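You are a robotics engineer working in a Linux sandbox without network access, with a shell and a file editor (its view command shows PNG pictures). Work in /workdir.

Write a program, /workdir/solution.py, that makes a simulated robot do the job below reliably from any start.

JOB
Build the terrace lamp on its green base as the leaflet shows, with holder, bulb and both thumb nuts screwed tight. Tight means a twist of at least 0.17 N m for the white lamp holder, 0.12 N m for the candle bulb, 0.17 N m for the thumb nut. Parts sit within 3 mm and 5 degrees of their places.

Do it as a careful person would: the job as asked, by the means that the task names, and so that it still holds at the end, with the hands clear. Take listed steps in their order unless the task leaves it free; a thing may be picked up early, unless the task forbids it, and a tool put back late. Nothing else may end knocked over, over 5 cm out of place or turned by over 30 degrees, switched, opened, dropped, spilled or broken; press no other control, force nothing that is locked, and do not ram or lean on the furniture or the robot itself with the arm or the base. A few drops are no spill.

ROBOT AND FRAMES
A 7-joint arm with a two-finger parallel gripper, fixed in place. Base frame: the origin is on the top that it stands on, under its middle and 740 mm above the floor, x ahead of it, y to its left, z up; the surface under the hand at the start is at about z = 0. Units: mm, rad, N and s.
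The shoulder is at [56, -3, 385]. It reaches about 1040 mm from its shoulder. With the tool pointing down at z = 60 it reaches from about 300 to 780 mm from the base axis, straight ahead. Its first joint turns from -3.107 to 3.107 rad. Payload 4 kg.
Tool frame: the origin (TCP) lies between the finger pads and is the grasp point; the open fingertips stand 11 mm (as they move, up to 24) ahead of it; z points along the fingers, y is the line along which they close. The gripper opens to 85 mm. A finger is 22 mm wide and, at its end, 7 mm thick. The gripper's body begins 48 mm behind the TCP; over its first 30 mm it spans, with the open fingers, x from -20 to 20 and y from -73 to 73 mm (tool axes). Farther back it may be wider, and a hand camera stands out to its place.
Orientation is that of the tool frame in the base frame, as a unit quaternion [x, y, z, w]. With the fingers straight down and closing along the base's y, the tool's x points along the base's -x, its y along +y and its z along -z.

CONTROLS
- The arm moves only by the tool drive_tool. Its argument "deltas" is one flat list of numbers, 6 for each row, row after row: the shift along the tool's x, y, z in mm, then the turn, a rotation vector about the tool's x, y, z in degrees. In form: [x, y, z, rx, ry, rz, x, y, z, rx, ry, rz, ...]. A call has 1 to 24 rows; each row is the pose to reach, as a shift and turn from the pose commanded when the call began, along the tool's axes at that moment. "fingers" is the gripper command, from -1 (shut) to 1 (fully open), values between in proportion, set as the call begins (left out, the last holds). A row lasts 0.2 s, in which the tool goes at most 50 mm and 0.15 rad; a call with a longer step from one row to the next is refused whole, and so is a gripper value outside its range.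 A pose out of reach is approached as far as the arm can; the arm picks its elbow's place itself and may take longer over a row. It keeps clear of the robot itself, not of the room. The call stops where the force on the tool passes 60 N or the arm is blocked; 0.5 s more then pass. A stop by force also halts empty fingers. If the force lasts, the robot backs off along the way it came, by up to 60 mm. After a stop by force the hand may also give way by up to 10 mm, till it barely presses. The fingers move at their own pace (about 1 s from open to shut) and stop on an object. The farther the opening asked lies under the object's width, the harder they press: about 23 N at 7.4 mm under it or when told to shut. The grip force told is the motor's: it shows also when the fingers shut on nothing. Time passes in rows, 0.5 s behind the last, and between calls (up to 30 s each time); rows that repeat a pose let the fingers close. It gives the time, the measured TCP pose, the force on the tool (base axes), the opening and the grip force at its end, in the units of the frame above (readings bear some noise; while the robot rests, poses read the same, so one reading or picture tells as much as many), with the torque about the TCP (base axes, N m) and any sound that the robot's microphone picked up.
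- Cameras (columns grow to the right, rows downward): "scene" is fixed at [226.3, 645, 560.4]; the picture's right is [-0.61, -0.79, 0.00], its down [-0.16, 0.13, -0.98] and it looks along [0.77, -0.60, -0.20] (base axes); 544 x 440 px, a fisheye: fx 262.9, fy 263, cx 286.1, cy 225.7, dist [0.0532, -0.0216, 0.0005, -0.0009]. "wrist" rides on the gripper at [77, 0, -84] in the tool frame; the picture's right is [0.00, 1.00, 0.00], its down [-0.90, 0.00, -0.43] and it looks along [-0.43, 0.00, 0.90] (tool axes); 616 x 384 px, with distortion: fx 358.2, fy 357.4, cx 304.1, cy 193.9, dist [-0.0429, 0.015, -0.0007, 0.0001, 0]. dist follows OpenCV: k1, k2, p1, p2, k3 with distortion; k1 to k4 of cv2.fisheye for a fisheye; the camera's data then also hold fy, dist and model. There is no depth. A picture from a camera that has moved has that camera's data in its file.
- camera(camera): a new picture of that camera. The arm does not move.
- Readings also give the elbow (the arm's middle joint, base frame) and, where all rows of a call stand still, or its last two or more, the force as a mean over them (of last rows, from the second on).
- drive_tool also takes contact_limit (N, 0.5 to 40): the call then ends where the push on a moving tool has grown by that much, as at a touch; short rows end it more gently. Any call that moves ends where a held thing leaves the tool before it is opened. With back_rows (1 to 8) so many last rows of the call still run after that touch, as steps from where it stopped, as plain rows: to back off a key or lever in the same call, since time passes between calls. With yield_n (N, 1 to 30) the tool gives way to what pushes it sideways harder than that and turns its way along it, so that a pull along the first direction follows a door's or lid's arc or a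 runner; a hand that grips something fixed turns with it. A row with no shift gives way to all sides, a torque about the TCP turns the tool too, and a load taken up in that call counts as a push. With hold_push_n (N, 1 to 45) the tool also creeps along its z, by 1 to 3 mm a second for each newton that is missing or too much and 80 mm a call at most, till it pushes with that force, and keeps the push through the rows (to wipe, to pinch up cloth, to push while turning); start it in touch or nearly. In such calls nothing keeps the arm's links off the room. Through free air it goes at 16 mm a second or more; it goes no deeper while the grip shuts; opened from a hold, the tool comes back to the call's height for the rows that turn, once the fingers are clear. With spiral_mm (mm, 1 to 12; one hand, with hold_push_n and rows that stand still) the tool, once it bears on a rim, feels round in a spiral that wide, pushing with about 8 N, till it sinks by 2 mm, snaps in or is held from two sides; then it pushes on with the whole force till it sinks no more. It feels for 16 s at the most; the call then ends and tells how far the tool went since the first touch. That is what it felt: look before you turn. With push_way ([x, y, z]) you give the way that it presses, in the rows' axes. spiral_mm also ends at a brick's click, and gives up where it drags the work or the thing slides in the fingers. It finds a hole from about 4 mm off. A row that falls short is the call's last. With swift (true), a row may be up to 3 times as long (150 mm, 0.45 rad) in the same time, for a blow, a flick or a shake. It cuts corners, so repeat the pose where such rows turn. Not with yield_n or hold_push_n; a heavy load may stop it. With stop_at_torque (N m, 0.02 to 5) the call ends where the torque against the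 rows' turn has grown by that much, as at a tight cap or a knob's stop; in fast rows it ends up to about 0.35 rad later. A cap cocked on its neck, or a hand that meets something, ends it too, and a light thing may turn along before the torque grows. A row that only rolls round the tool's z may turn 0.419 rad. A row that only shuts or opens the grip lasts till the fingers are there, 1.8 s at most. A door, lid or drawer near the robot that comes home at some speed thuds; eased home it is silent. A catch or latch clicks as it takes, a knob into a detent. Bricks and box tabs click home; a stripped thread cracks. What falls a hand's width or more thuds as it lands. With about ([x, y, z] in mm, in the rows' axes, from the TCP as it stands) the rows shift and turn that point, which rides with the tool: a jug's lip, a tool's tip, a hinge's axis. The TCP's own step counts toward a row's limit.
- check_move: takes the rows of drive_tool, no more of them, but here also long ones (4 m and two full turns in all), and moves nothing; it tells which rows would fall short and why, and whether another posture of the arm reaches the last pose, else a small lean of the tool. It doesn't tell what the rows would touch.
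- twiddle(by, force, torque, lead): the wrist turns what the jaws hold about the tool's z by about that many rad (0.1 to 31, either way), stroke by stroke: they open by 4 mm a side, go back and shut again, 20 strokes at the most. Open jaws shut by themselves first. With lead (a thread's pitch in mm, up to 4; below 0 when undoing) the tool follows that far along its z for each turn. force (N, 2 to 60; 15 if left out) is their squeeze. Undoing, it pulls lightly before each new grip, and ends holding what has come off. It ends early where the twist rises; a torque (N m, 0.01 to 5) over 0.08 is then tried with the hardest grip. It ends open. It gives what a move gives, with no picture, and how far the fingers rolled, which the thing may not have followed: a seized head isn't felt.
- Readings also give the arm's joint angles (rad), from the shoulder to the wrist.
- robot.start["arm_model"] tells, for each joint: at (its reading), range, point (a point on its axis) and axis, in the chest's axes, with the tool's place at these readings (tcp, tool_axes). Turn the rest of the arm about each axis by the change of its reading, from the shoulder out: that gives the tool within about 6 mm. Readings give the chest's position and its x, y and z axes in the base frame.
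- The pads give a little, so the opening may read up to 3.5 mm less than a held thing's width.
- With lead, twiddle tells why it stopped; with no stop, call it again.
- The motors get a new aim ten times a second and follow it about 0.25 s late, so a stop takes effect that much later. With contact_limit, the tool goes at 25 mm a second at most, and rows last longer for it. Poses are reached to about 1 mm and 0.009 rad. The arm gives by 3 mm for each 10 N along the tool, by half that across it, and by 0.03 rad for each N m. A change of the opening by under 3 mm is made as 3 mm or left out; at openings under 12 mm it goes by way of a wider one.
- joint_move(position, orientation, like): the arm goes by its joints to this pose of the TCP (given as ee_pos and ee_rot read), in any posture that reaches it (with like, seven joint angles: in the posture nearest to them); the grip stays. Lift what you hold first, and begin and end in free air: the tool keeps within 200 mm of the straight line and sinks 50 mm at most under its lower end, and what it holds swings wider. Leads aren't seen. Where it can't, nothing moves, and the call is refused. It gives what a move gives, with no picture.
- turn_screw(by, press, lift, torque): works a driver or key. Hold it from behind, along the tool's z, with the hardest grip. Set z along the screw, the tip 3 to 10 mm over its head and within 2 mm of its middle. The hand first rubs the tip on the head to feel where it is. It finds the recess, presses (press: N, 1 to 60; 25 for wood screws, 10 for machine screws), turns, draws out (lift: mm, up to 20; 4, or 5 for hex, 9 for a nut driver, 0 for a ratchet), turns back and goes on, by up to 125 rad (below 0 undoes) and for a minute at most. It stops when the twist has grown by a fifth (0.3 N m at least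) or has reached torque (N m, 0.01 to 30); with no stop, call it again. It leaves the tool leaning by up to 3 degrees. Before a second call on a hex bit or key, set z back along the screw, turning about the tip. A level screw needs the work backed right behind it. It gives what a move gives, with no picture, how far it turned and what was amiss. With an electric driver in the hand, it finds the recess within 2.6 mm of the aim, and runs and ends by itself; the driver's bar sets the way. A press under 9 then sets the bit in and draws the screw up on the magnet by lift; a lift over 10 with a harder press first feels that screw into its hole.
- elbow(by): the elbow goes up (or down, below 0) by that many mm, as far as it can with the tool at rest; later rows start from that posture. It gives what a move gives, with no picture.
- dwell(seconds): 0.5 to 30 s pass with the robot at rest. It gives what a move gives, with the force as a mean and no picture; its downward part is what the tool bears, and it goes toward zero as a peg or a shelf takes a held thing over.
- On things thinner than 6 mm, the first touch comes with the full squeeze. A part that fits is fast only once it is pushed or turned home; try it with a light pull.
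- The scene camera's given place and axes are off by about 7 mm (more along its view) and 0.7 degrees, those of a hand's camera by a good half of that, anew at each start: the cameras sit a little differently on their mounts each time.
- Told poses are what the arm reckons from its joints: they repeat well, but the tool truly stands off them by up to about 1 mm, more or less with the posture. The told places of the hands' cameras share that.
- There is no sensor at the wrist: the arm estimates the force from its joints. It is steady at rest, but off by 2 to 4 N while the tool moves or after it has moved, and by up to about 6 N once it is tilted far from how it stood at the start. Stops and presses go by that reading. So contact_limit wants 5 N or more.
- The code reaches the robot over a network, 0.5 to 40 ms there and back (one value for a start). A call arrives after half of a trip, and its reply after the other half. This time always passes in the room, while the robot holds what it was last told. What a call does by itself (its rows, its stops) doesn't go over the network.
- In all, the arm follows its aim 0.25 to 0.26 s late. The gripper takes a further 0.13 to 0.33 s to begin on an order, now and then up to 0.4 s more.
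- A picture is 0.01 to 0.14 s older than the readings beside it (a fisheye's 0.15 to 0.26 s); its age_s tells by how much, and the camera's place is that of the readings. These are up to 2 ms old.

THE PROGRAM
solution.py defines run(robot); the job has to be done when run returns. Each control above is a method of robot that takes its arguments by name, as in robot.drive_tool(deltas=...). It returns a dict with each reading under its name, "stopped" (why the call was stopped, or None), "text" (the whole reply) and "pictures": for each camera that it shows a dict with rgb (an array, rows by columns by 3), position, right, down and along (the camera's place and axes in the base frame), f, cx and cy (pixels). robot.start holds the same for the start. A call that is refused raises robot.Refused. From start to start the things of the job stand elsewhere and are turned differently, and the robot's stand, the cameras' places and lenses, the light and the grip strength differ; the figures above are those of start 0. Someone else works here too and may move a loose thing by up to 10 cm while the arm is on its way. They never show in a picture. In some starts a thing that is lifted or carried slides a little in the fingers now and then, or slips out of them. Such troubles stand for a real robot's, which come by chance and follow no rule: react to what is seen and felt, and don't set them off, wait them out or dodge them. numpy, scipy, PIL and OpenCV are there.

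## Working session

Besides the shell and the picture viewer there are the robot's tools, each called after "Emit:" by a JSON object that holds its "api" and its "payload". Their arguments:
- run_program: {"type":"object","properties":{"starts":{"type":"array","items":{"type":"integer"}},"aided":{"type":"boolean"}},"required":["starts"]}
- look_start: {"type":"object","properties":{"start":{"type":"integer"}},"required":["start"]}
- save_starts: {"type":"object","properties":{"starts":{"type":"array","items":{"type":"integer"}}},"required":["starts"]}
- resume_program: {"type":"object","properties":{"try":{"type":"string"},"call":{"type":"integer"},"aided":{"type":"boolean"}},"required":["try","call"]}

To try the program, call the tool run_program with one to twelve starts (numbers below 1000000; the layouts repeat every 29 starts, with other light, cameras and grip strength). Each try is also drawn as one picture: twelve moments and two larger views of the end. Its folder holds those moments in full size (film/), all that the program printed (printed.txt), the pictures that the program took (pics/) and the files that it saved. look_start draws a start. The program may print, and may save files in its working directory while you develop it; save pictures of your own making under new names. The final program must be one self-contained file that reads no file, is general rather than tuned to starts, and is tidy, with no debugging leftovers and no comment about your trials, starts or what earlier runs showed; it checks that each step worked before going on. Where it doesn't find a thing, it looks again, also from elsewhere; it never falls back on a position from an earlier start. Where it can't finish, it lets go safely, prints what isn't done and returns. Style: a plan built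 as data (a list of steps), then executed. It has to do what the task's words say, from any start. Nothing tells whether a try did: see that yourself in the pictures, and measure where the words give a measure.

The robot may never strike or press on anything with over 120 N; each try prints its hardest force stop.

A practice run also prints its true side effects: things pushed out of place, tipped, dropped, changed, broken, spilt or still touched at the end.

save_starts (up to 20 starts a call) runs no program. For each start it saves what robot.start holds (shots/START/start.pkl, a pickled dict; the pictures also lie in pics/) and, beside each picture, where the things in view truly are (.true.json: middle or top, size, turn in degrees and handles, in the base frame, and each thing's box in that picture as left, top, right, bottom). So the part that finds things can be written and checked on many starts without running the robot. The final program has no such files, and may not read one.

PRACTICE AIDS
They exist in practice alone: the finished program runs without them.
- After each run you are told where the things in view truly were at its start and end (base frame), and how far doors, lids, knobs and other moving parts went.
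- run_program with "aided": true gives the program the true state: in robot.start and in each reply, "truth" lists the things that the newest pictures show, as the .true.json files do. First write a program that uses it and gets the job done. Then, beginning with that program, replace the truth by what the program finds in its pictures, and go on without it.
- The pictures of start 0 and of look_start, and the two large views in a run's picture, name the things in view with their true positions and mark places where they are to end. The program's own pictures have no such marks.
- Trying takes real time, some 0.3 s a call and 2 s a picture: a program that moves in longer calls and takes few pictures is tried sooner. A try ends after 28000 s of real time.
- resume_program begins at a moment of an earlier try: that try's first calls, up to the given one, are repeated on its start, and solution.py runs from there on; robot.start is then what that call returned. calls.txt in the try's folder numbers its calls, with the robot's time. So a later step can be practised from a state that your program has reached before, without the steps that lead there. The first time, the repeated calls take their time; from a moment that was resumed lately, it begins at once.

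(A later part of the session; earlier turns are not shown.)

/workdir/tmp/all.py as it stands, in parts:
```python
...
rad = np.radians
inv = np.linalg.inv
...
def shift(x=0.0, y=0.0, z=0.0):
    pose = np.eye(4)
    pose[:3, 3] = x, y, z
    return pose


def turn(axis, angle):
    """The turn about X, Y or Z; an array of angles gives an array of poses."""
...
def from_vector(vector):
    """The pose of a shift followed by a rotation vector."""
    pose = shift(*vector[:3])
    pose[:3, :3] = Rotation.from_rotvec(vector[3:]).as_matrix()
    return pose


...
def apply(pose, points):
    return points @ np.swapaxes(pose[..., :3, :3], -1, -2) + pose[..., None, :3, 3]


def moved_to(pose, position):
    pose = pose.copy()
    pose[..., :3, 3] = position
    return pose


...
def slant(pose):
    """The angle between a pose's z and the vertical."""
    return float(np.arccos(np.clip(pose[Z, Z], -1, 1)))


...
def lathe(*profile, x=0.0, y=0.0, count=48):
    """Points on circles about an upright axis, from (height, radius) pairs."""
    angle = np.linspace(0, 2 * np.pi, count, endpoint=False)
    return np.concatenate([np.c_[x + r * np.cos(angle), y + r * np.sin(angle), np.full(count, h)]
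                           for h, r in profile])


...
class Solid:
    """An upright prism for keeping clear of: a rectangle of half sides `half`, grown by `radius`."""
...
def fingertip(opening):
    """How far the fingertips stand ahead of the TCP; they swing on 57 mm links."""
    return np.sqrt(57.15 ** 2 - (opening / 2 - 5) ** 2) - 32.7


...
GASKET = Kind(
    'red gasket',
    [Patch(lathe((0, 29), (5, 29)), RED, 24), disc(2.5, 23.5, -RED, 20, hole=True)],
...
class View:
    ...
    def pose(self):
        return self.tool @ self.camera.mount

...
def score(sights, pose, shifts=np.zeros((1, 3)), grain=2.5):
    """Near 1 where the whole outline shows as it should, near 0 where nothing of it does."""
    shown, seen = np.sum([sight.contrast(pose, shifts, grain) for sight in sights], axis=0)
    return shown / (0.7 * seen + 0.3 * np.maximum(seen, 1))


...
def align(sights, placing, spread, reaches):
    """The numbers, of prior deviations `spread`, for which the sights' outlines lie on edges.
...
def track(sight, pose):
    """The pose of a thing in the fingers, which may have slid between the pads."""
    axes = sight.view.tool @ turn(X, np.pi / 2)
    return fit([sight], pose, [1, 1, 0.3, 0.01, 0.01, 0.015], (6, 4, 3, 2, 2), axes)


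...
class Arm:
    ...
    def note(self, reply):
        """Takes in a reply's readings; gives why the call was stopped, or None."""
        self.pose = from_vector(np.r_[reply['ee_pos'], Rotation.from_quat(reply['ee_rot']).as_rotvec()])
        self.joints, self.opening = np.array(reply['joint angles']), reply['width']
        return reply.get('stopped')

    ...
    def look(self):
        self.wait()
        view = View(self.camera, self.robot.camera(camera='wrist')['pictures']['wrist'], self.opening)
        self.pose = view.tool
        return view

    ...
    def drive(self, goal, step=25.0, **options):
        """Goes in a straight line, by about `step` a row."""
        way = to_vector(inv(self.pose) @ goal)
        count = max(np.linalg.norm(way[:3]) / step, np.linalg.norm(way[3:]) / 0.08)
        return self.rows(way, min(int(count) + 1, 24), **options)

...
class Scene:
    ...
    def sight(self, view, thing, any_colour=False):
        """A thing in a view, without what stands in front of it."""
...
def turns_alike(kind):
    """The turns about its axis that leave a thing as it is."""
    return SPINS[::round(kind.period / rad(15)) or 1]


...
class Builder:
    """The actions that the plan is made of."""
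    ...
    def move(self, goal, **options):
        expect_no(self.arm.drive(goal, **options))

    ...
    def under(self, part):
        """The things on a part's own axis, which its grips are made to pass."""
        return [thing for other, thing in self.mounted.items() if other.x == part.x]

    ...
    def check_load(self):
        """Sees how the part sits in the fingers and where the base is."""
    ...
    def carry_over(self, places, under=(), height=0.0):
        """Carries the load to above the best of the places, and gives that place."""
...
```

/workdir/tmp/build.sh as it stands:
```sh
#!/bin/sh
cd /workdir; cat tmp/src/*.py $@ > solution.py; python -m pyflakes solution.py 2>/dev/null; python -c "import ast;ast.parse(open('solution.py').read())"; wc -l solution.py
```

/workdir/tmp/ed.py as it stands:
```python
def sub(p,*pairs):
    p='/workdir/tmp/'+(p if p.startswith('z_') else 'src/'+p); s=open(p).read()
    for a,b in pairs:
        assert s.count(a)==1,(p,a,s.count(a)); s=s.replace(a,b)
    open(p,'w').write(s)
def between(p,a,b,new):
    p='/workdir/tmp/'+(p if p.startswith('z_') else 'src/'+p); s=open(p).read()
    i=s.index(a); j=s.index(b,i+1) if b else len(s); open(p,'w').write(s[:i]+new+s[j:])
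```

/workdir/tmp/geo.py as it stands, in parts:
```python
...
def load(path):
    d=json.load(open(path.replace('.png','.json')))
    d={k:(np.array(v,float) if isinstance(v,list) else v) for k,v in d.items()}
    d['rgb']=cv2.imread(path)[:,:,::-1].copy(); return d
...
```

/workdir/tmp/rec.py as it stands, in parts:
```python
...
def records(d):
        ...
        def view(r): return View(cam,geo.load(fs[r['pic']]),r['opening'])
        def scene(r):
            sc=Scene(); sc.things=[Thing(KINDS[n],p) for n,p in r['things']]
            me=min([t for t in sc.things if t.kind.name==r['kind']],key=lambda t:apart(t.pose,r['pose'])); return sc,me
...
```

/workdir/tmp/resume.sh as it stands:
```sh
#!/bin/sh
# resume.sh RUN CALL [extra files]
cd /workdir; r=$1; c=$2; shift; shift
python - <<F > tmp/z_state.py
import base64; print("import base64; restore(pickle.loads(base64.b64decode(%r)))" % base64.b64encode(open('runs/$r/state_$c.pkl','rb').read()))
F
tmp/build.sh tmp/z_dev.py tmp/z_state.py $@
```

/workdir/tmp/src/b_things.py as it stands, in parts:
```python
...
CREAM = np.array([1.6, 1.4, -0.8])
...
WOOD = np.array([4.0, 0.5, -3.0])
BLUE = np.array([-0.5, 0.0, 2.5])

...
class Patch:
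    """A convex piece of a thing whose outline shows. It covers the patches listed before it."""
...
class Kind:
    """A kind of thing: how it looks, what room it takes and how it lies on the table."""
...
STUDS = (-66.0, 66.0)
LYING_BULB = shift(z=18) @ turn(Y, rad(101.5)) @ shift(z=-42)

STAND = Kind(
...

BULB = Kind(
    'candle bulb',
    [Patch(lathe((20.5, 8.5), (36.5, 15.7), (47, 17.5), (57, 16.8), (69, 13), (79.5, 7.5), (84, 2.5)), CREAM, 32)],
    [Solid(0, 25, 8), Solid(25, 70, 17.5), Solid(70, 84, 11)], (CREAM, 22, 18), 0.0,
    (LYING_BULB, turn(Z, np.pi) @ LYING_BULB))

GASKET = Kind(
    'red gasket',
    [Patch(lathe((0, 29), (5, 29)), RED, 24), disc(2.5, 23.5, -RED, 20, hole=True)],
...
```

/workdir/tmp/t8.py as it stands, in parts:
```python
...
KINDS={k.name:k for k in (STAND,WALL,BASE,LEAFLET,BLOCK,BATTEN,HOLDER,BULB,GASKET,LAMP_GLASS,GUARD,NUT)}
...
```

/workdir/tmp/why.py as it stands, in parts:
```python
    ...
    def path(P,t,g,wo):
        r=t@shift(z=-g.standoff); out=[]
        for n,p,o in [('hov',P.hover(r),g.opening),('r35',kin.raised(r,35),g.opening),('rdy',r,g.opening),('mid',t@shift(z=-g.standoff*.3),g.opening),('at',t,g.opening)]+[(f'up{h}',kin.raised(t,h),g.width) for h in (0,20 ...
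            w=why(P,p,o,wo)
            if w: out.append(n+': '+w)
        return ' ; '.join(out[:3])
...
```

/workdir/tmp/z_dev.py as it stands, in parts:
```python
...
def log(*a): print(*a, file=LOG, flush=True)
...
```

View /workdir/tmp/a.png

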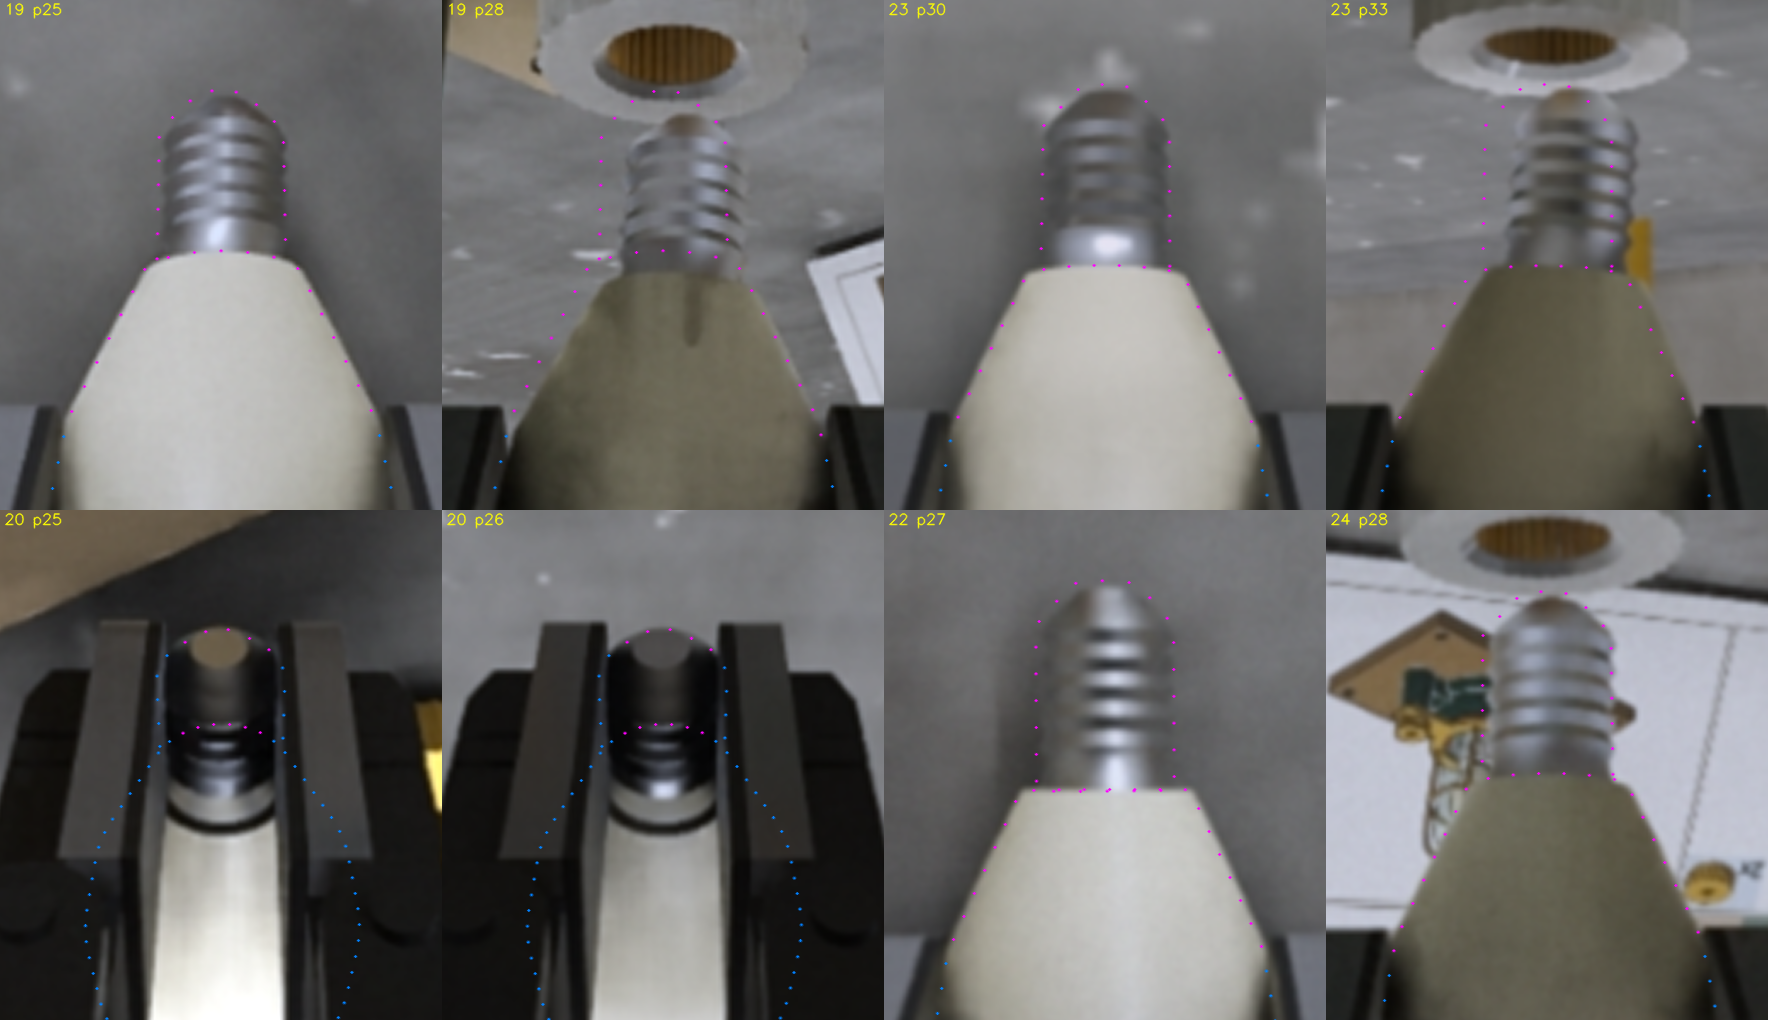

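```bash
cd /workdir/tmp; python - <<'E'
from ed import *
between('b_things.py',"BULB = Kind(","GASKET = Kind(",'''BULB = Kind(
    'candle bulb',
    [Patch(lathe((0.3, 3), (4.5, 6.6), (20.5, 6.6)), STEEL, 12),
     Patch(lathe((20.5, 8.5), (36.5, 15.7), (47, 17.5), (57, 16.8), (69, 13), (79.5, 7.5), (84, 2.5)), CREAM, 40)],
    [Solid(0, 25, 8), Solid(25, 70, 17.5), Solid(70, 84, 11)], (CREAM, 22, 18), 0.0,
    tuple(turn(Z, end) @ shift(z=height) @ turn(Y, rad(tilt)) @ shift(z=-42)
          for height, tilt in ((18, 101.5), (17, 82)) for end in (0, np.pi)))

''')
sub('b_things.py',("LYING_BULB = shift(z=18) @ turn(Y, rad(101.5)) @ shift(z=-42)\n",""),("BLUE = np","STEEL = np.zeros(3)\nBLUE = np"))
E
cat > trk.py <<'E'
from rec import *
import collections
def chains(pat):
    out=[]
    for d in sorted(sum([glob.glob('/workdir/runs/'+p+'*') for p in pat],[])):
        if not os.path.exists(d+'/rec.pkl'): continue
        last=None
        for r in records(d):
            if r['tag']!='load' or (d.endswith('044_start17') and 'bulb' in r['kind']): continue
            if last is None or last['kind']!=r['kind'] or r['pic']-last['pic']>1: out.append([])
            out[-1].append(r); last=r
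    return out
def evaluate(C,fn,show=0):
    S=collections.defaultdict(list)
    for c in C:
        inh=inv(c[0]['tool'])@c[0]['nominal']; kind=KINDS[c[0]['kind']]; E=[]; first=inh
        for r in c:
            if 'sight' not in r:
                v=r.view(); v.tool=r['tool']; sc,me=r.scene(); r['sight']=sc.sight(v,me,True)
            p=fn(r['sight'],r['tool']@inh,r['tool']@first); inh=inv(r['tool'])@p; r['new']=p
            cen=apply(p,np.array([[0,0,kind.solids[-1].high/2]]))[0]; T=[t for t in r['truth'] if t['name']==kind.name]
            if not T: continue
            t=min(T,key=lambda t:np.linalg.norm(cen-t['centre'])); e=cen-t['centre']; r['e']=e; r['te']=np.degrees(slant(p))-t['tilt']
            if np.linalg.norm(e)>30: continue
            S[kind.name].append((np.linalg.norm(e),abs(r['te']))); E.append((r['pic'],np.linalg.norm(e),np.degrees(slant(p)),t['tilt']))
        if show and any(e[1]>2.6 or abs(e[2]-e[3])>1.9 for e in E): print(c[0]['run'],kind.name[-6:],' '.join(f'p{a}:{b:.1f}/{x:.0f}v{y}' for a,b,x,y in E[:9]))
    for k,v in S.items(): v=np.array(v); print(f'{k[-6:]:7} n{len(v)} pos {v[:,0].mean():.2f} >2.6:{(v[:,0]>2.6).sum()} tilt {v[:,1].mean():.2f} >1.9:{(v[:,1]>1.9).sum()}',end=' | ')
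    print()
def make(spread,margin=0.06,tops=3,grain=0.7,tilt=4,rad_mm=4.5):
    def tr(sight,pose,first):
        tool=sight.view.tool; axes=moved_to(tool@turn(X,np.pi/2),apply(tool,np.array([[0,0,fingertip(sight.view.opening)-8]]))[0])
        steps=np.arange(-4,5)*rad_mm/4; sh=np.array([(x,y) for x in steps for y in steps if np.hypot(x,y)<=rad_mm+.1])@axes[:3,:2].T
        found=[]
        pv=moved_to(pose,axes[:3,3])
        for a,b in product(rad([-tilt,0,tilt]),repeat=2):
            p=pv@turn(X,a)@turn(Y,b)@inv(pv)@pose; s=score([sight],p,sh,grain); found.append((s.max(),shift(*sh[s.argmax()])@p))
        found.sort(key=lambda x:-x[0])
        def ft(g,sp):
            cam=inv(sight.view.pose); f=lambda n: axes@from_vector(n)@inv(axes)@g
            return f(align([sight],lambda n:[cam@f(n)],sp,(4,3,2,2)))
        P=[ft(pose,[.5,.5,.2,.005,.005,.005])]+[ft(p,spread) for _,p in found[:tops]]
        sc=np.array([score([sight],p,grain=0.5)[0] for p in P]); sc[0]+=margin
        return P[sc.argmax()]
    return tr
if __name__=='__main__':
    C=chains(['037','038','044']); print(len(C))
    evaluate(C,lambda s,p,f:track(s,p),1)
    t0=time.time(); evaluate(C,make([1.5,1.5,.4,.04,.04,.04]),1); print(time.time()-t0)
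E
python trk.py
```

```text
62
037_start13 gasket p42:0.9/1v4 p43:0.5/0v4 p44:0.7/1v4 p45:0.4/1v4
038_start13 gasket p42:1.1/0v3 p43:0.9/0v3 p44:0.8/0v3 p45:1.0/0v3
038_start16  glass p44:1.8/0v0 p45:1.5/0v0 p46:1.4/0v0 p47:1.0/0v0 p48:2.3/1v1 p49:2.9/1v0
044_start18 holder p14:2.7/0v0 p15:2.2/0v0 p16:2.4/0v0 p17:1.9/0v0 p18:2.1/0v0
044_start19 e bulb p25:0.8/101v101 p26:0.9/1v4 p27:0.7/1v4 p28:1.5/0v3 p29:1.2/0v3 p30:1.2/1v3 p31:1.4/1v4 p32:0.5/1v3 p33:1.1/1v3
044_start19 mb nut p71:2.7/1v0 p72:2.4/0v1 p73:2.2/0v1 p74:2.4/0v1 p75:1.6/0v0
044_start19 mb nut p82:2.8/0v1 p83:2.0/0v5 p84:1.9/0v5 p85:2.0/0v5 p86:1.6/0v1
044_start23 e bulb p30:2.9/101v101 p31:1.5/0v4 p32:0.9/0v4 p33:1.8/0v4 p34:1.1/1v4 p35:1.6/1v5 p36:1.2/0v4 p37:1.2/1v5 p38:1.3/0v0
044_start23 gasket p46:2.1/0v4 p47:1.8/0v4 p48:2.2/0v3 p49:2.0/0v4
holder  n65 pos 1.33 >2.6:1 tilt 0.39 >1.9:0 | e bulb  n75 pos 1.07 >2.6:1 tilt 1.15 >1.9:20 | gasket  n32 pos 1.11 >2.6:0 tilt 1.55 >1.9:12 |  glass  n36 pos 1.22 >2.6:1 tilt 0.49 >1.9:0 |  guard  n51 pos 1.38 >2.6:0 tilt 0.39 >1.9:0 | mb nut  n62 pos 1.28 >2.6:2 tilt 0.75 >1.9:3 | 
037_start14 e bulb p25:3.6/103v102 p26:3.5/103v101
038_start13 e bulb p25:3.0/101v101 p26:2.7/101v101
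038_start16 e bulb p25:1.3/98v101 p26:1.8/3v0 p27:2.5/3v0 p28:2.1/4v1 p29:2.2/4v0
038_start16 gasket p37:1.4/5v0 p38:1.0/6v1 p39:1.5/5v1 p40:1.6/5v1
038_start16  glass p44:2.3/3v0 p45:1.7/3v0 p46:2.3/3v0 p47:2.1/3v0 p48:3.3/1v1 p49:3.9/1v0
044_start18 holder p14:2.8/0v0 p15:2.4/0v0 p16:2.5/0v0 p17:2.1/0v0 p18:2.2/0v0
044_start18 e bulb p27:4.2/104v101 p28:4.1/104v102
044_start19 holder p14:1.6/0v0 p15:2.1/1v1 p16:2.3/0v1 p17:1.6/0v1 p18:2.9/0v0
044_start19 e bulb p25:1.0/101v101 p26:0.9/4v4 p27:0.4/4v4 p28:0.9/4v3 p29:0.9/4v3 p30:0.8/4v3 p31:0.8/4v4 p32:0.1/4v3 p33:0.7/4v3
044_start19 gasket p46:1.4/3v1 p47:0.9/4v2 p48:1.2/3v1 p49:1.0/3v1
044_start19  glass p53:0.4/0v0 p54:2.3/1v1 p55:2.9/1v0 p56:2.7/1v0 p57:2.5/1v1 p58:3.0/1v1
044_start19 mb nut p71:2.9/1v0 p72:2.6/0v1 p73:6.4/4v1 p74:6.9/4v1 p75:4.6/4v0
044_start19 mb nut p82:6.2/4v1 p83:6.6/9v5 p84:7.0/9v5 p85:6.7/9v5 p86:9.6/4v1
044_start20 e bulb p25:1.1/101v101 p26:2.0/105v101
044_start20 e bulb p30:2.0/101v101 p31:1.5/1v1 p32:1.1/1v1 p33:1.1/0v0 p34:2.5/4v0
044_start20 gasket p41:2.6/0v1 p42:2.6/1v1 p43:2.4/1v1 p44:2.7/0v1
044_start20  glass p48:3.4/1v0 p49:3.6/1v0 p50:4.0/2v1 p51:4.3/2v1 p52:3.2/2v1 p53:3.8/1v0
044_start21 e bulb p25:4.4/103v101 p26:3.4/103v102
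044_start22 gasket p38:2.5/5v0 p39:2.1/5v1 p40:1.5/5v1 p41:1.9/5v1
044_start22  glass p45:2.7/1v0 p46:3.6/1v0 p47:3.0/2v1 p48:3.4/1v1 p49:2.3/1v1 p50:2.8/1v0
044_start23 holder p14:0.7/0v0 p15:4.0/3v0 p16:3.3/3v0 p17:3.6/3v0 p18:2.8/0v0
044_start23 e bulb p30:2.8/101v101 p31:1.5/4v4 p32:0.6/4v4 p33:1.1/4v4 p34:0.6/4v4 p35:1.2/4v5 p36:0.8/3v4 p37:0.2/4v5 p38:1.5/1v0
044_start23 gasket p46:2.9/3v4 p47:2.4/4v4 p48:2.5/3v3 p49:2.5/3v4
044_start23 mb nut p86:1.2/0v0 p87:1.5/1v1 p88:1.8/0v1 p89:1.8/1v2 p90:3.0/3v0
044_start24 holder p14:0.3/0v0 p15:0.4/0v0 p16:1.2/1v1 p17:1.4/1v1 p18:3.5/2v0
044_start24 e bulb p25:2.2/102v101 p26:1.3/1v2 p27:1.2/1v1 p28:0.8/1v1 p29:5.6/4v0
044_start24 gasket p36:1.5/4v0 p37:0.8/4v0 p38:1.1/4v0 p39:0.7/4v0
holder  n65 pos 1.42 >2.6:7 tilt 0.48 >1.9:4 | e bulb  n75 pos 1.51 >2.6:10 tilt 0.90 >1.9:12 | gasket  n32 pos 1.53 >2.6:3 tilt 2.14 >1.9:15 |  glass  n36 pos 2.36 >2.6:16 tilt 0.79 >1.9:4 |  guard  n51 pos 1.00 >2.6:0 tilt 0.37 >1.9:0 | mb nut  n62 pos 1.94 >2.6:11 tilt 0.86 >1.9:9 | 
12.34500527381897
```

```bash
cd /workdir/tmp; cat > z_exp.py <<'E'
def lower(b,part):
    arm=b.arm; R=arm.robot
    def at(h,m=(0,0)): return b.place(part,h)@shift(*m)@spin@inv(b.load.pose)
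    place=b.place(part,part.release); spin=inv(place)@b.carry_over(place@turns_alike(part.kind),b.under(part),part.looks[0]-part.release)
    for h in part.looks: b.move(at(h),step=8,contact_limit=8); b.check_load()
    for m in ((0,0),(2.5,0),(0,-3),(-2.5,2.5),(0,0)) if part.kind is not GASKET else ():
        b.move(at(part.looks[-1],m)); arm.drive(at(part.release-3,m),step=0.8,contact_limit=5); z=(arm.pose@b.load.pose)[2,3]
        r=R.drive_tool(deltas=[0.]*12,hold_push_n=8,spiral_mm=4,push_way=(-arm.pose[2,:3]).tolist()); arm.note(r)
        p=inv(b.base.pose)@arm.pose@b.load.pose; log('SP',part.kind.name[-6:],m,round(z,1),'->',p[:3,3],r['force'],(r['stopped'] or r['text'])[:150].replace('\n',' '))
        arm.look(); b.load.thing.pose=arm.pose@b.load.pose; log('SP    ',tr(b,b.load.thing)); b.move(shift(z=10)@arm.pose,step=3)
    b.move(at(part.release),step=1,contact_limit=6)
Builder.lower=lower
E
./resume.sh 038_start16 35 tmp/z_exp.py
```

```text
1518 solution.py
```

Emit:
{"api": "resume_program", "payload": {"try": "038_start16", "call": 35, "aided": true}}

```text
start 16: the program ran to its end; ended at 683 s after 335 calls; force stops 0; side effects: none; picture: runs/046_start16/film.png
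truly, at the start (base frame, mm): red gasket middle [540.0, -330.0, 15.0], turned 90.0 degrees; lamp glass middle [362.0, -37.0, 56.0], turned 14.0 degrees; brass guard middle [96.0, -376.0, 64.0], turned 91.0 degrees; white lamp holder middle [646.0, -329.0, 16.0], turned -128.0 degrees; candle bulb middle [487.0, -241.0, 18.0], turned 10.0 degrees; thumb nut middle [339.0, -429.0, 7.0], turned -110.0 degrees; thumb nut middle [440.0, -161.0, 7.0], turned 145.0 degrees
truly, at the end (base frame, mm): red gasket middle [540.0, -330.0, 15.0], turned 90.0 degrees; lamp glass middle [362.0, -37.0, 56.0], turned 14.0 degrees; brass guard middle [96.0, -376.0, 64.0], turned 91.0 degrees; white lamp holder middle [360.0, -270.0, 56.0], turned 174.0 degrees; candle bulb middle [487.0, -241.0, 18.0], turned 10.0 degrees; thumb nut middle [339.0, -429.0, 7.0], turned -110.0 degrees; thumb nut middle [440.0, -161.0, 7.0], turned 145.0 degrees
Could not set the holder on the base: the white lamp holder is nowhere to be seen.
Not done: set the holder on the base; screw the holder tight; set the bulb in the holder; screw the bulb tight; lay the gasket round the collar; stand the glass on the gasket; put the guard over the glass and the studs; set the first thumb nut on its stud; screw the first thumb nut tight; set the second thumb nut on its stud; screw the second thumb nut tight; take the hand away
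```

```bash
cd /workdir/runs; d=$(ls -d 046*); grep -E "^SP|TROUBLE" $d/log.txt | sed 's/^SP //; s/  */ /g' | cut -c1-215 | head -70
```

```text
holder (0, 0) 41.9 -> [ 0.4 0.7 41.6] [1.4, -1.7, -0.5] stopped in row 2: it sank and bears again, or is held from two sides; the commanded pose is now the measured one
 err [0.8 0.4 1. ] tilt 0
holder (2.5, 0) 43.4 -> [ 0.5 0.8 42.9] [1.7, -1.5, -0.7] stopped in row 2: it sank and bears again, or is held from two sides; the commanded pose is now the measured one
 err [0.6 0.2 2.4] tilt 0
holder (0, -3) 45.3 -> [ 0.6 0.3 43.6] [6.7, 8.8, 7.5] t: 146.8 ee_pos: [359.5, -269.4, 82.4] ee_rot: [0.921, -0.389, 0.008, -0.001] force: [6.7, 8.8, 7.5] mean force: [1.95, 0.88, 7.36] moment: [0.38, 0.2
 err [0.7 0.4 3. ] tilt 0
holder (-2.5, 2.5) 46.0 -> [ 0.7 0.5 43.9] [3.4, 2.3, 5.0] t: 170.3 ee_pos: [359.5, -269.3, 82.7] ee_rot: [0.924, -0.383, 0.008, 0.003] force: [3.4, 2.3, 5.0] mean force: [-0.19, -0.85, 6.43] moment: [-0.03, 0
 err [0.6 0.2 3.3] tilt 0
holder (0, 0) 45.5 -> [ 0.6 0.7 45.2] [0.4, -1.4, -0.4] stopped in row 2: it sank and bears again, or is held from two sides; the commanded pose is now the measured one
 err [0.6 0.6 4.8] tilt 0
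 TROUBLE stopped in row 15: the force on the tool changed by as much as was asked; the commanded po c57 p11 ['mount', 'lower', 'move', 'expect_no']
holder (0, 0) 52.9 -> [ 3.2 5.4 55.7] [0.4, 0.4, 0.7] stopped in row 2: the held thing left the tool; the commanded pose is now the measured one
 err [-2.1 -4.2 15.4] tilt 0
holder (2.5, 0) 55.7 -> [-3.2 2.5 55.6] [2.6, 4.4, 7.2] t: 236.9 ee_pos: [362.6, -270.9, 95.0] ee_rot: [0.924, -0.382, 0.009, 0.0] force: [2.6, 4.4, 7.2] mean force: [0.78, 1.7, 7.03] moment: [0.22, 0.2, -0
 err [ 4.3 -1.7 15.1] tilt 0
holder (0, -3) 55.5 -> [ 3.4 -5.7 55.4] [-2.7, -3.2, 8.3] t: 258.4 ee_pos: [356.2, -262.3, 94.8] ee_rot: [0.924, -0.383, 0.008, 0.006] force: [-2.7, -3.2, 8.3] mean force: [0.42, -0.97, 7.42] moment: [0.0, 0.
 err [-2.4 7. 15. ] tilt 0
holder (-2.5, 2.5) 55.5 -> [-4.5 2.4 55.4] [-2.3, 3.4, 8.3] t: 280.1 ee_pos: [364.2, -270.8, 94.8] ee_rot: [0.924, -0.382, 0.005, 0.002] force: [-2.3, 3.4, 8.3] mean force: [-2.81, 2.68, 8.11] moment: [0.19, 0.
 err [ 5.7 -1.2 14.8] tilt 0
holder (0, 0) 55.7 -> [-1.7 5.5 55.3] [5.4, 0.5, 7.5] t: 301.7 ee_pos: [361.0, -273.7, 94.7] ee_rot: [0.924, -0.381, 0.011, 0.002] force: [5.4, 0.5, 7.5] mean force: [3.41, 0.29, 7.01] moment: [0.2, 0.1, 
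 err [ 3. -4.5 14.8] tilt 0
 TROUBLE stopped in row 10: the force on the tool changed by as much as was asked; the commanded po c99 p19 ['mount', 'lower', 'move', 'expect_no']
 TROUBLE the white lamp holder is nowhere to be seen c138 p31 ['mount', 'take', 'seek']
 TROUBLE the white lamp holder is nowhere to be seen c177 p43 ['mount', 'take', 'seek']
 TROUBLE the white lamp holder is nowhere to be seen c216 p55 ['mount', 'take', 'seek']
 TROUBLE the white lamp holder is nowhere to be seen c255 p67 ['mount', 'take', 'seek']
 TROUBLE the white lamp holder is nowhere to be seen c294 p79 ['mount', 'take', 'seek']
 TROUBLE the white lamp holder is nowhere to be seen c333 p91 ['mount', 'take', 'seek']
```

```bash
cd /workdir && wc -l tmp/src/*.py && cat tmp/src/a_geom.py tmp/src/b_things.py
```

```text
  229 tmp/src/a_geom.py
  130 tmp/src/b_things.py
  268 tmp/src/c_see.py
   60 tmp/src/d_arm.py
  103 tmp/src/e_scene.py
  149 tmp/src/f_plan.py
  428 tmp/src/g_job.py
   47 tmp/src/h_plan.py
 1414 total
"""Builds the terrace lamp on its green base.

Lengths are in mm and angles in rad. A pose is a 4 x 4 matrix in the robot's base frame.
Every part has its origin in the middle of its foot and its z along its axis.
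"""
from dataclasses import dataclass
from functools import cached_property, lru_cache
from itertools import chain, product

import cv2
import numpy as np
from scipy.ndimage import gaussian_filter1d
from scipy.spatial.transform import Rotation

X, Y, Z = 0, 1, 2
rad = np.radians
inv = np.linalg.inv


class Trouble(Exception):
    """Something did not go as it should; the text says what."""


# ---------------------------------------------------------------- geometry

def shift(x=0.0, y=0.0, z=0.0):
    pose = np.eye(4)
    pose[:3, 3] = x, y, z
    return pose


def turn(axis, angle):
    """The turn about X, Y or Z; an array of angles gives an array of poses."""
    pose = np.tile(np.eye(4), np.shape(angle) + (1, 1))
    a, b = (axis + 1) % 3, (axis + 2) % 3
    pose[..., a, a] = pose[..., b, b] = np.cos(angle)
    pose[..., b, a] = np.sin(angle)
    pose[..., a, b] = -np.sin(angle)
    return pose


def from_vector(vector):
    """The pose of a shift followed by a rotation vector."""
    pose = shift(*vector[:3])
    pose[:3, :3] = Rotation.from_rotvec(vector[3:]).as_matrix()
    return pose


def to_vector(pose):
    return np.r_[pose[:3, 3], Rotation.from_matrix(pose[:3, :3]).as_rotvec()]


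def apply(pose, points):
    return points @ np.swapaxes(pose[..., :3, :3], -1, -2) + pose[..., None, :3, 3]


def moved_to(pose, position):
    pose = pose.copy()
    pose[..., :3, 3] = position
    return pose


def wrap(angle):
    return (angle + np.pi) % (2 * np.pi) - np.pi


def bearing(vector):
    return np.arctan2(vector[..., Y], vector[..., X])


def apart(a, b):
    return float(np.linalg.norm(a[:3, 3] - b[:3, 3]))


def slant(pose):
    """The angle between a pose's z and the vertical."""
    return float(np.arccos(np.clip(pose[Z, Z], -1, 1)))


def pointing(heading, lean):
    """A hand that points down, its camera toward `heading`, its fingers swung that way by `lean`."""
    return turn(Z, heading) @ turn(Y, -lean) @ turn(X, np.pi)


def box_points(xs, ys, zs, spacing=1e9):
    """A grid of points through a box; its corners alone if no spacing is given."""
    axes = [np.linspace(a, b, int(np.ceil(abs(b - a) / spacing)) + 1) for a, b in (xs, ys, zs)]
    return np.array(list(product(*axes)))


def lathe(*profile, x=0.0, y=0.0, count=48):
    """Points on circles about an upright axis, from (height, radius) pairs."""
    angle = np.linspace(0, 2 * np.pi, count, endpoint=False)
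    return np.concatenate([np.c_[x + r * np.cos(angle), y + r * np.sin(angle), np.full(count, h)]
                           for h, r in profile])


@dataclass(frozen=True)
class Solid:
    """An upright prism for keeping clear of: a rectangle of half sides `half`, grown by `radius`."""
    low: float
    high: float
    radius: float = 0.0
    half: tuple = (0.0, 0.0)
    centre: tuple = (0.0, 0.0)
    lean: float = 0.0       # tips it toward y

    def distance(self, points):
        if self.lean:
            points = apply(turn(X, self.lean), points)
        dx = np.abs(points[..., X] - self.centre[X]) - self.half[X]
        dy = np.abs(points[..., Y] - self.centre[Y]) - self.half[Y]
        side = np.hypot(np.maximum(dx, 0), np.maximum(dy, 0)) + np.minimum(np.maximum(dx, dy), 0) - self.radius
        end = np.maximum(self.low - points[..., Z], points[..., Z] - self.high)
        return np.hypot(np.maximum(side, 0), np.maximum(end, 0)) + np.minimum(np.maximum(side, end), 0)

    def points(self):
        """Points on the surface."""
        heights = np.linspace(self.low, self.high, int((self.high - self.low) / 25) + 2)
        ring = lathe(*[(h, self.radius + 1e-6) for h in heights], count=12)
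        ring[:, :2] += np.sign(ring[:, :2]) * self.half + self.centre
        return apply(turn(X, -self.lean), ring)


# ---------------------------------------------------------------- the robot's shape

UPPER_ARM, FOREARM, WRIST_TO_TCP = 420.8, 314.3, 309.5
ELBOW_BEND = (0.30, 2.47)       # the range of joint 4 that leaves room for small moves
CAMERA = shift(77, 0, -85) @ turn(Y, rad(-25.4)) @ turn(Z, np.pi / 2)
FULL_OPENING = 85.0


def fingertip(opening):
    """How far the fingertips stand ahead of the TCP; they swing on 57 mm links."""
    return np.sqrt(57.15 ** 2 - (opening / 2 - 5) ** 2) - 32.7


def finger_boxes(opening):
    """The boxes that make up both fingers, each with the room to leave round it."""
    y, z = opening / 2, fingertip(opening)
    finger = [((-8, 8), (y, y + 7), (z - 3, z), 2.0),
              ((-11, 11), (y, y + 7), (z - 37, z - 3), 2.0),
              ((-9, 9), (y + 7, y + 14.5), (z - 37, z - 8), 2.0),
              ((-19, 19), (y + 3, y + 22), (z - 50, z - 37), 4.0),
              ((-12, 12), (y + 20, y + 32), (-50, z - 45), 4.0)]
    return [(xs, (side * ys[0], side * ys[1]), zs, room) for side in (1, -1) for xs, ys, zs, room in finger]


@lru_cache
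def hand_points(opening):
    """Points all over the hand in the tool frame, and the room to leave round each."""
    body = [((-20, 20), (-70, 70), (-90, -50), 6.0),
            ((-58, -33), (-20, 20), (-122, -85), 8.0),
            ((65, 100), (-15, 15), (-120, -83), 8.0),
            ((37, 80), (-45, 45), (-165, -145), 10.0)]
    groups = [(box_points(*box[:3], spacing=11), box[3]) for box in finger_boxes(opening)]
    groups += [(box_points(*box[:3], spacing=20), box[3]) for box in body]
    groups.append((np.outer(np.arange(-120, -WRIST_TO_TCP - 20, -32), (0, 0, 1)), 56.0))
    return (np.concatenate([points for points, _ in groups]),
            np.concatenate([np.full(len(points), room) for points, room in groups]))


def flipped(joints):
    """The other posture of the wrist that gives the same pose."""
    return joints * (1, 1, 1, 1, 1, -1, 1) + (0, 0, 0, 0, np.pi, 0, np.pi)


def twist(joints):
    """How far the wrist is wound up."""
    return joints[..., 4] ** 2 + 0.5 * joints[..., 6] ** 2


class Kinematics:
    """The arm as a planar chain with a spherical wrist."""

    def __init__(self, start):
        model = start['arm_model']
        points = np.array(model['point']) @ np.array(start['chest axes']) + start['chest position']
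        self.shoulder = np.r_[points[0, :2], points[1, Z]]
        self.limits = np.transpose(model['range']) + [[0.05], [-0.05]]

    def forward(self, joints):
        """The poses of the tool and the places of the wrist and the elbow."""
        q = np.moveaxis(np.asarray(joints), -1, 0)
        elbow = shift(*self.shoulder) @ turn(Z, q[0]) @ turn(Y, q[1]) @ shift(z=UPPER_ARM)
        wrist = elbow @ turn(Z, -q[2]) @ turn(Y, q[3]) @ shift(z=FOREARM)
        tool = wrist @ turn(Z, -q[4]) @ turn(Y, q[5]) @ shift(z=WRIST_TO_TCP) @ turn(Z, np.pi - q[6])
        return tool, wrist[..., :3, 3], elbow[..., :3, 3]

    def wrist_of(self, tool):
        """The wrist's place, seen from the shoulder."""
        return tool[..., :3, 3] - WRIST_TO_TCP * tool[..., :3, Z] - self.shoulder

    def inverse(self, tool):
        """The joint angles with the elbow up, and whether they are well inside their ranges."""
        wrist = self.wrist_of(tool)
        out, up = np.hypot(wrist[..., X], wrist[..., Y]), wrist[..., Z]
        cosine = (out ** 2 + up ** 2 - UPPER_ARM ** 2 - FOREARM ** 2) / (2 * UPPER_ARM * FOREARM)
        q1, q4 = bearing(wrist), np.arccos(np.clip(cosine, -1, 1))
        q2 = np.arctan2(out, up) - np.arctan2(FOREARM * np.sin(q4), UPPER_ARM + FOREARM * np.cos(q4))
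        rest = turn(Y, -q2 - q4) @ turn(Z, -q1) @ tool
        q5, q6 = -bearing(rest[..., :3, Z]), np.arccos(np.clip(rest[..., Z, Z], -1, 1))
        q7 = np.pi - bearing((turn(Y, -q6) @ turn(Z, q5) @ rest)[..., :3, X])
        joints = wrap(np.stack([q1, q2, np.zeros_like(q1), q4, q5, q6, q7], -1))
        other = wrap(flipped(joints))
        joints = np.where((twist(other) < twist(joints))[..., None], other, joints)
        return joints, self.inside(joints) & (q4 > ELBOW_BEND[0]) & (q4 < ELBOW_BEND[1]) & (out > 150)

    def inside(self, joints):
        return ((joints > self.limits[0]) & (joints < self.limits[1])).all(-1)

    def follow(self, paths):
        """The joint angles along paths of the tool, without flips of the wrist, and which paths can be gone."""
        joints, reached = self.inverse(paths)
        postures = np.moveaxis(joints, -2, 0)
        for before, now in zip(postures, postures[1:]):
            nearer = np.where(np.cos(now - before)[..., 4:5] < 0, flipped(now), now)
            now[...] = before + wrap(nearer - before)
        return joints, (reached & self.inside(joints)).all(-1)

    def raised(self, tool, height):
        """The pose lifted by `height`, and moved in or out if the arm could not reach it."""
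        tool = tool.copy()
        tool[..., Z, 3] += height
        wrist = self.wrist_of(tool)
        out = np.hypot(wrist[..., X], wrist[..., Y])
        near, far = (np.sqrt(np.maximum(reach ** 2 - wrist[..., Z] ** 2, 170 ** 2)) for reach in (280, 725))
        tool[..., :2, 3] += (np.clip(out, near, far) / out - 1)[..., None] * wrist[..., :2]
        return tool


# ---------------------------------------------------------------- what the things look like

# Weights of red, green and blue by which a material exceeds its surroundings by 1 or more,
# in a picture whose table is (1, 1, 1).
WHITE = np.array([1.0, 1.0, 1.0])
BRASS = np.array([2.0, 1.2, -2.2])
CREAM = np.array([1.6, 1.4, -0.8])
RED = np.array([3.0, -3.0, 0.0])
GREEN = np.array([-2.5, 0.5, 0.0])
GLASS = np.array([-5.0, 4.0, 4.0])
WOOD = np.array([4.0, 0.5, -3.0])
STEEL = np.zeros(3)
BLUE = np.array([-0.5, 0.0, 2.5])


@dataclass(frozen=True, eq=False)
class Patch:
    """A convex piece of a thing whose outline shows. It covers the patches listed before it."""
    points: np.ndarray
    colour: np.ndarray
    samples: int
    hole: bool = False      # it covers nothing
    merges: bool = False    # no border shows between it and the patch before


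def disc(height, radius, colour, samples, x=0.0, y=0.0, **flags):
    return Patch(lathe((height, radius), x=x, y=y), colour, samples, **flags)


def plate(height, half_x, half_y, colour, samples):
    return Patch(box_points((-half_x, half_x), (-half_y, half_y), (height, height)), colour, samples)


@dataclass(frozen=True, eq=False)
class Kind:
    """A kind of thing: how it looks, what room it takes and how it lies on the table."""
    name: str
    patches: list
    solids: list
    blob: tuple = None                  # its colour, radius and middle height, seen from afar
    period: float = 0.0                 # the turn about its axis after which it is the same; 0 if round
    rests: tuple = (np.eye(4),)

    @cached_property
    def clouds(self):
        return [solid.points() for solid in self.solids]

    @cached_property
    def hull(self):
        return np.concatenate(self.clouds)


STUDS = (-66.0, 66.0)

STAND = Kind(
    'stand', [],
    [Solid(0, 105, half=(110, 180), centre=(10, 35)), Solid(0, 2000, 30, centre=(-65, 175)),
     Solid(790, 1000, 115, centre=(-65, 175))])

WALL = Kind('wall', [], [Solid(0, 2000, half=(2000, 100), centre=(0, 100))])

BASE = Kind(
    'green base',
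    [plate(12, 100, 65, WOOD, 28),
     *[disc(12.5, 4, -WOOD, 4, x, y, hole=True) for x in (-89, 89) for y in (-54, 54)],
     Patch(lathe((12, 47), (17, 47), (36, 41)), GREEN, 20),
     *[Patch(lathe((12, 11), (46, 11), x=x), GREEN, 6) for x in STUDS],
     *[Patch(lathe((46, 3), (59, 3), (60, 2.2), x=x), BRASS, 4) for x in STUDS],
     Patch(lathe((38, 4.2), (43.7, 4.2)), BRASS, 4)],
    [Solid(0, 13, half=(100, 65)), Solid(0, 36, 47), Solid(0, 48, 22.5), Solid(0, 36, half=(11, 62)),
     Solid(0, 36, 8, half=(66, 0)), *[Solid(0, 46, 11, centre=(x, 0)) for x in STUDS],
     *[Solid(0, 60, 3, centre=(x, 0)) for x in STUDS]],
    (GREEN + (0, 2, 0), 45, 36), np.pi)

LEAFLET = Kind(
    'leaflet',
    [Patch(np.array([(x, y, z) for x in (-210, 210) for y, z in ((0, 1), (152, 263))]), WHITE, 60)],
    [Solid(0, 305, half=(211, 20), centre=(0, 19), lean=rad(30)), Solid(0, 120, half=(211, 60), centre=(0, 135))])

BLOCK = Kind(
    'wooden block',
    [plate(24, 28, 28, WOOD, 24), disc(24, 7.5, -WOOD, 6, hole=True)],
    [Solid(0, 24, half=(28, 28))], (WOOD, 30, 24), np.pi / 2)

BATTEN = Kind(
    'batten',
    [plate(12, 45, 8, WOOD, 24), *[disc(12.5, 4, -WOOD, 4, x, hole=True) for x in (-39, 39)]],
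    [Solid(0, 12, half=(46, 8))], (WOOD, 30, 12), np.pi)

HOLDER = Kind(
    'white lamp holder',
    [Patch(lathe((0, 15), (31, 15)), WHITE, 6), disc(31, 15, WHITE, 20), disc(31, 8.2, -BLUE, 12, hole=True)],
    [Solid(0, 31, 15)], (WHITE, 15, 31))

BULB = Kind(
    'candle bulb',
    [Patch(lathe((0.3, 3), (4.5, 6.6), (20.5, 6.6)), STEEL, 12),
     Patch(lathe((20.5, 8.5), (36.5, 15.7), (47, 17.5), (57, 16.8), (69, 13), (79.5, 7.5), (84, 2.5)), CREAM, 40)],
    [Solid(0, 25, 8), Solid(25, 70, 17.5), Solid(70, 84, 11)], (CREAM, 22, 18), 0.0,
    tuple(turn(Z, end) @ shift(z=height) @ turn(Y, rad(tilt)) @ shift(z=-42)
          for height, tilt in ((18, 101.5), (17, 82)) for end in (0, np.pi)))

GASKET = Kind(
    'red gasket',
    [Patch(lathe((0, 29), (5, 29)), RED, 24), disc(2.5, 23.5, -RED, 20, hole=True)],
    [Solid(0, 5, 29)], (RED, 40, 15), 0.0, (np.eye(4), shift(z=12)))

LAMP_GLASS = Kind(
    'lamp glass',
    [disc(5, 30, GLASS, 24),
     Patch(lathe((5, 27), *[(88 + 23 * np.sin(a), 27 * np.cos(a)) for a in rad(np.arange(0, 91, 15))]),
           GLASS, 32, merges=True)],
    [Solid(0, 5, 30), Solid(0, 100, 27), Solid(100, 111, 22)], (GLASS, 32, 65))

GUARD = Kind(
    'brass guard',
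    [plate(4, 78, 11, BRASS, 40), disc(4, 39, BRASS, 20, merges=True),
     *[disc(4, 3.7, -BRASS, 4, x, hole=True) for x in STUDS],
     disc(4, 27.8, -BRASS, 10, hole=True),
     Patch(lathe((113, 12), (127, 12)), BRASS, 10)],
    [Solid(0, 4, half=(78, 11)), Solid(0, 4, 39), Solid(0, 96, 33.5), Solid(96, 106, 29), Solid(106, 113, 22),
     Solid(113, 127, 12)],
    (BRASS, 50, 20), np.pi)

NUT = Kind(
    'thumb nut',
    [Patch(lathe((0, 12.5), (14, 12.5)), BRASS, 8), disc(14, 12.5, BRASS, 18), disc(14, 3, -BRASS, 8, hole=True)],
    [Solid(0, 14, 12.5)], (BRASS, 13, 14))
```

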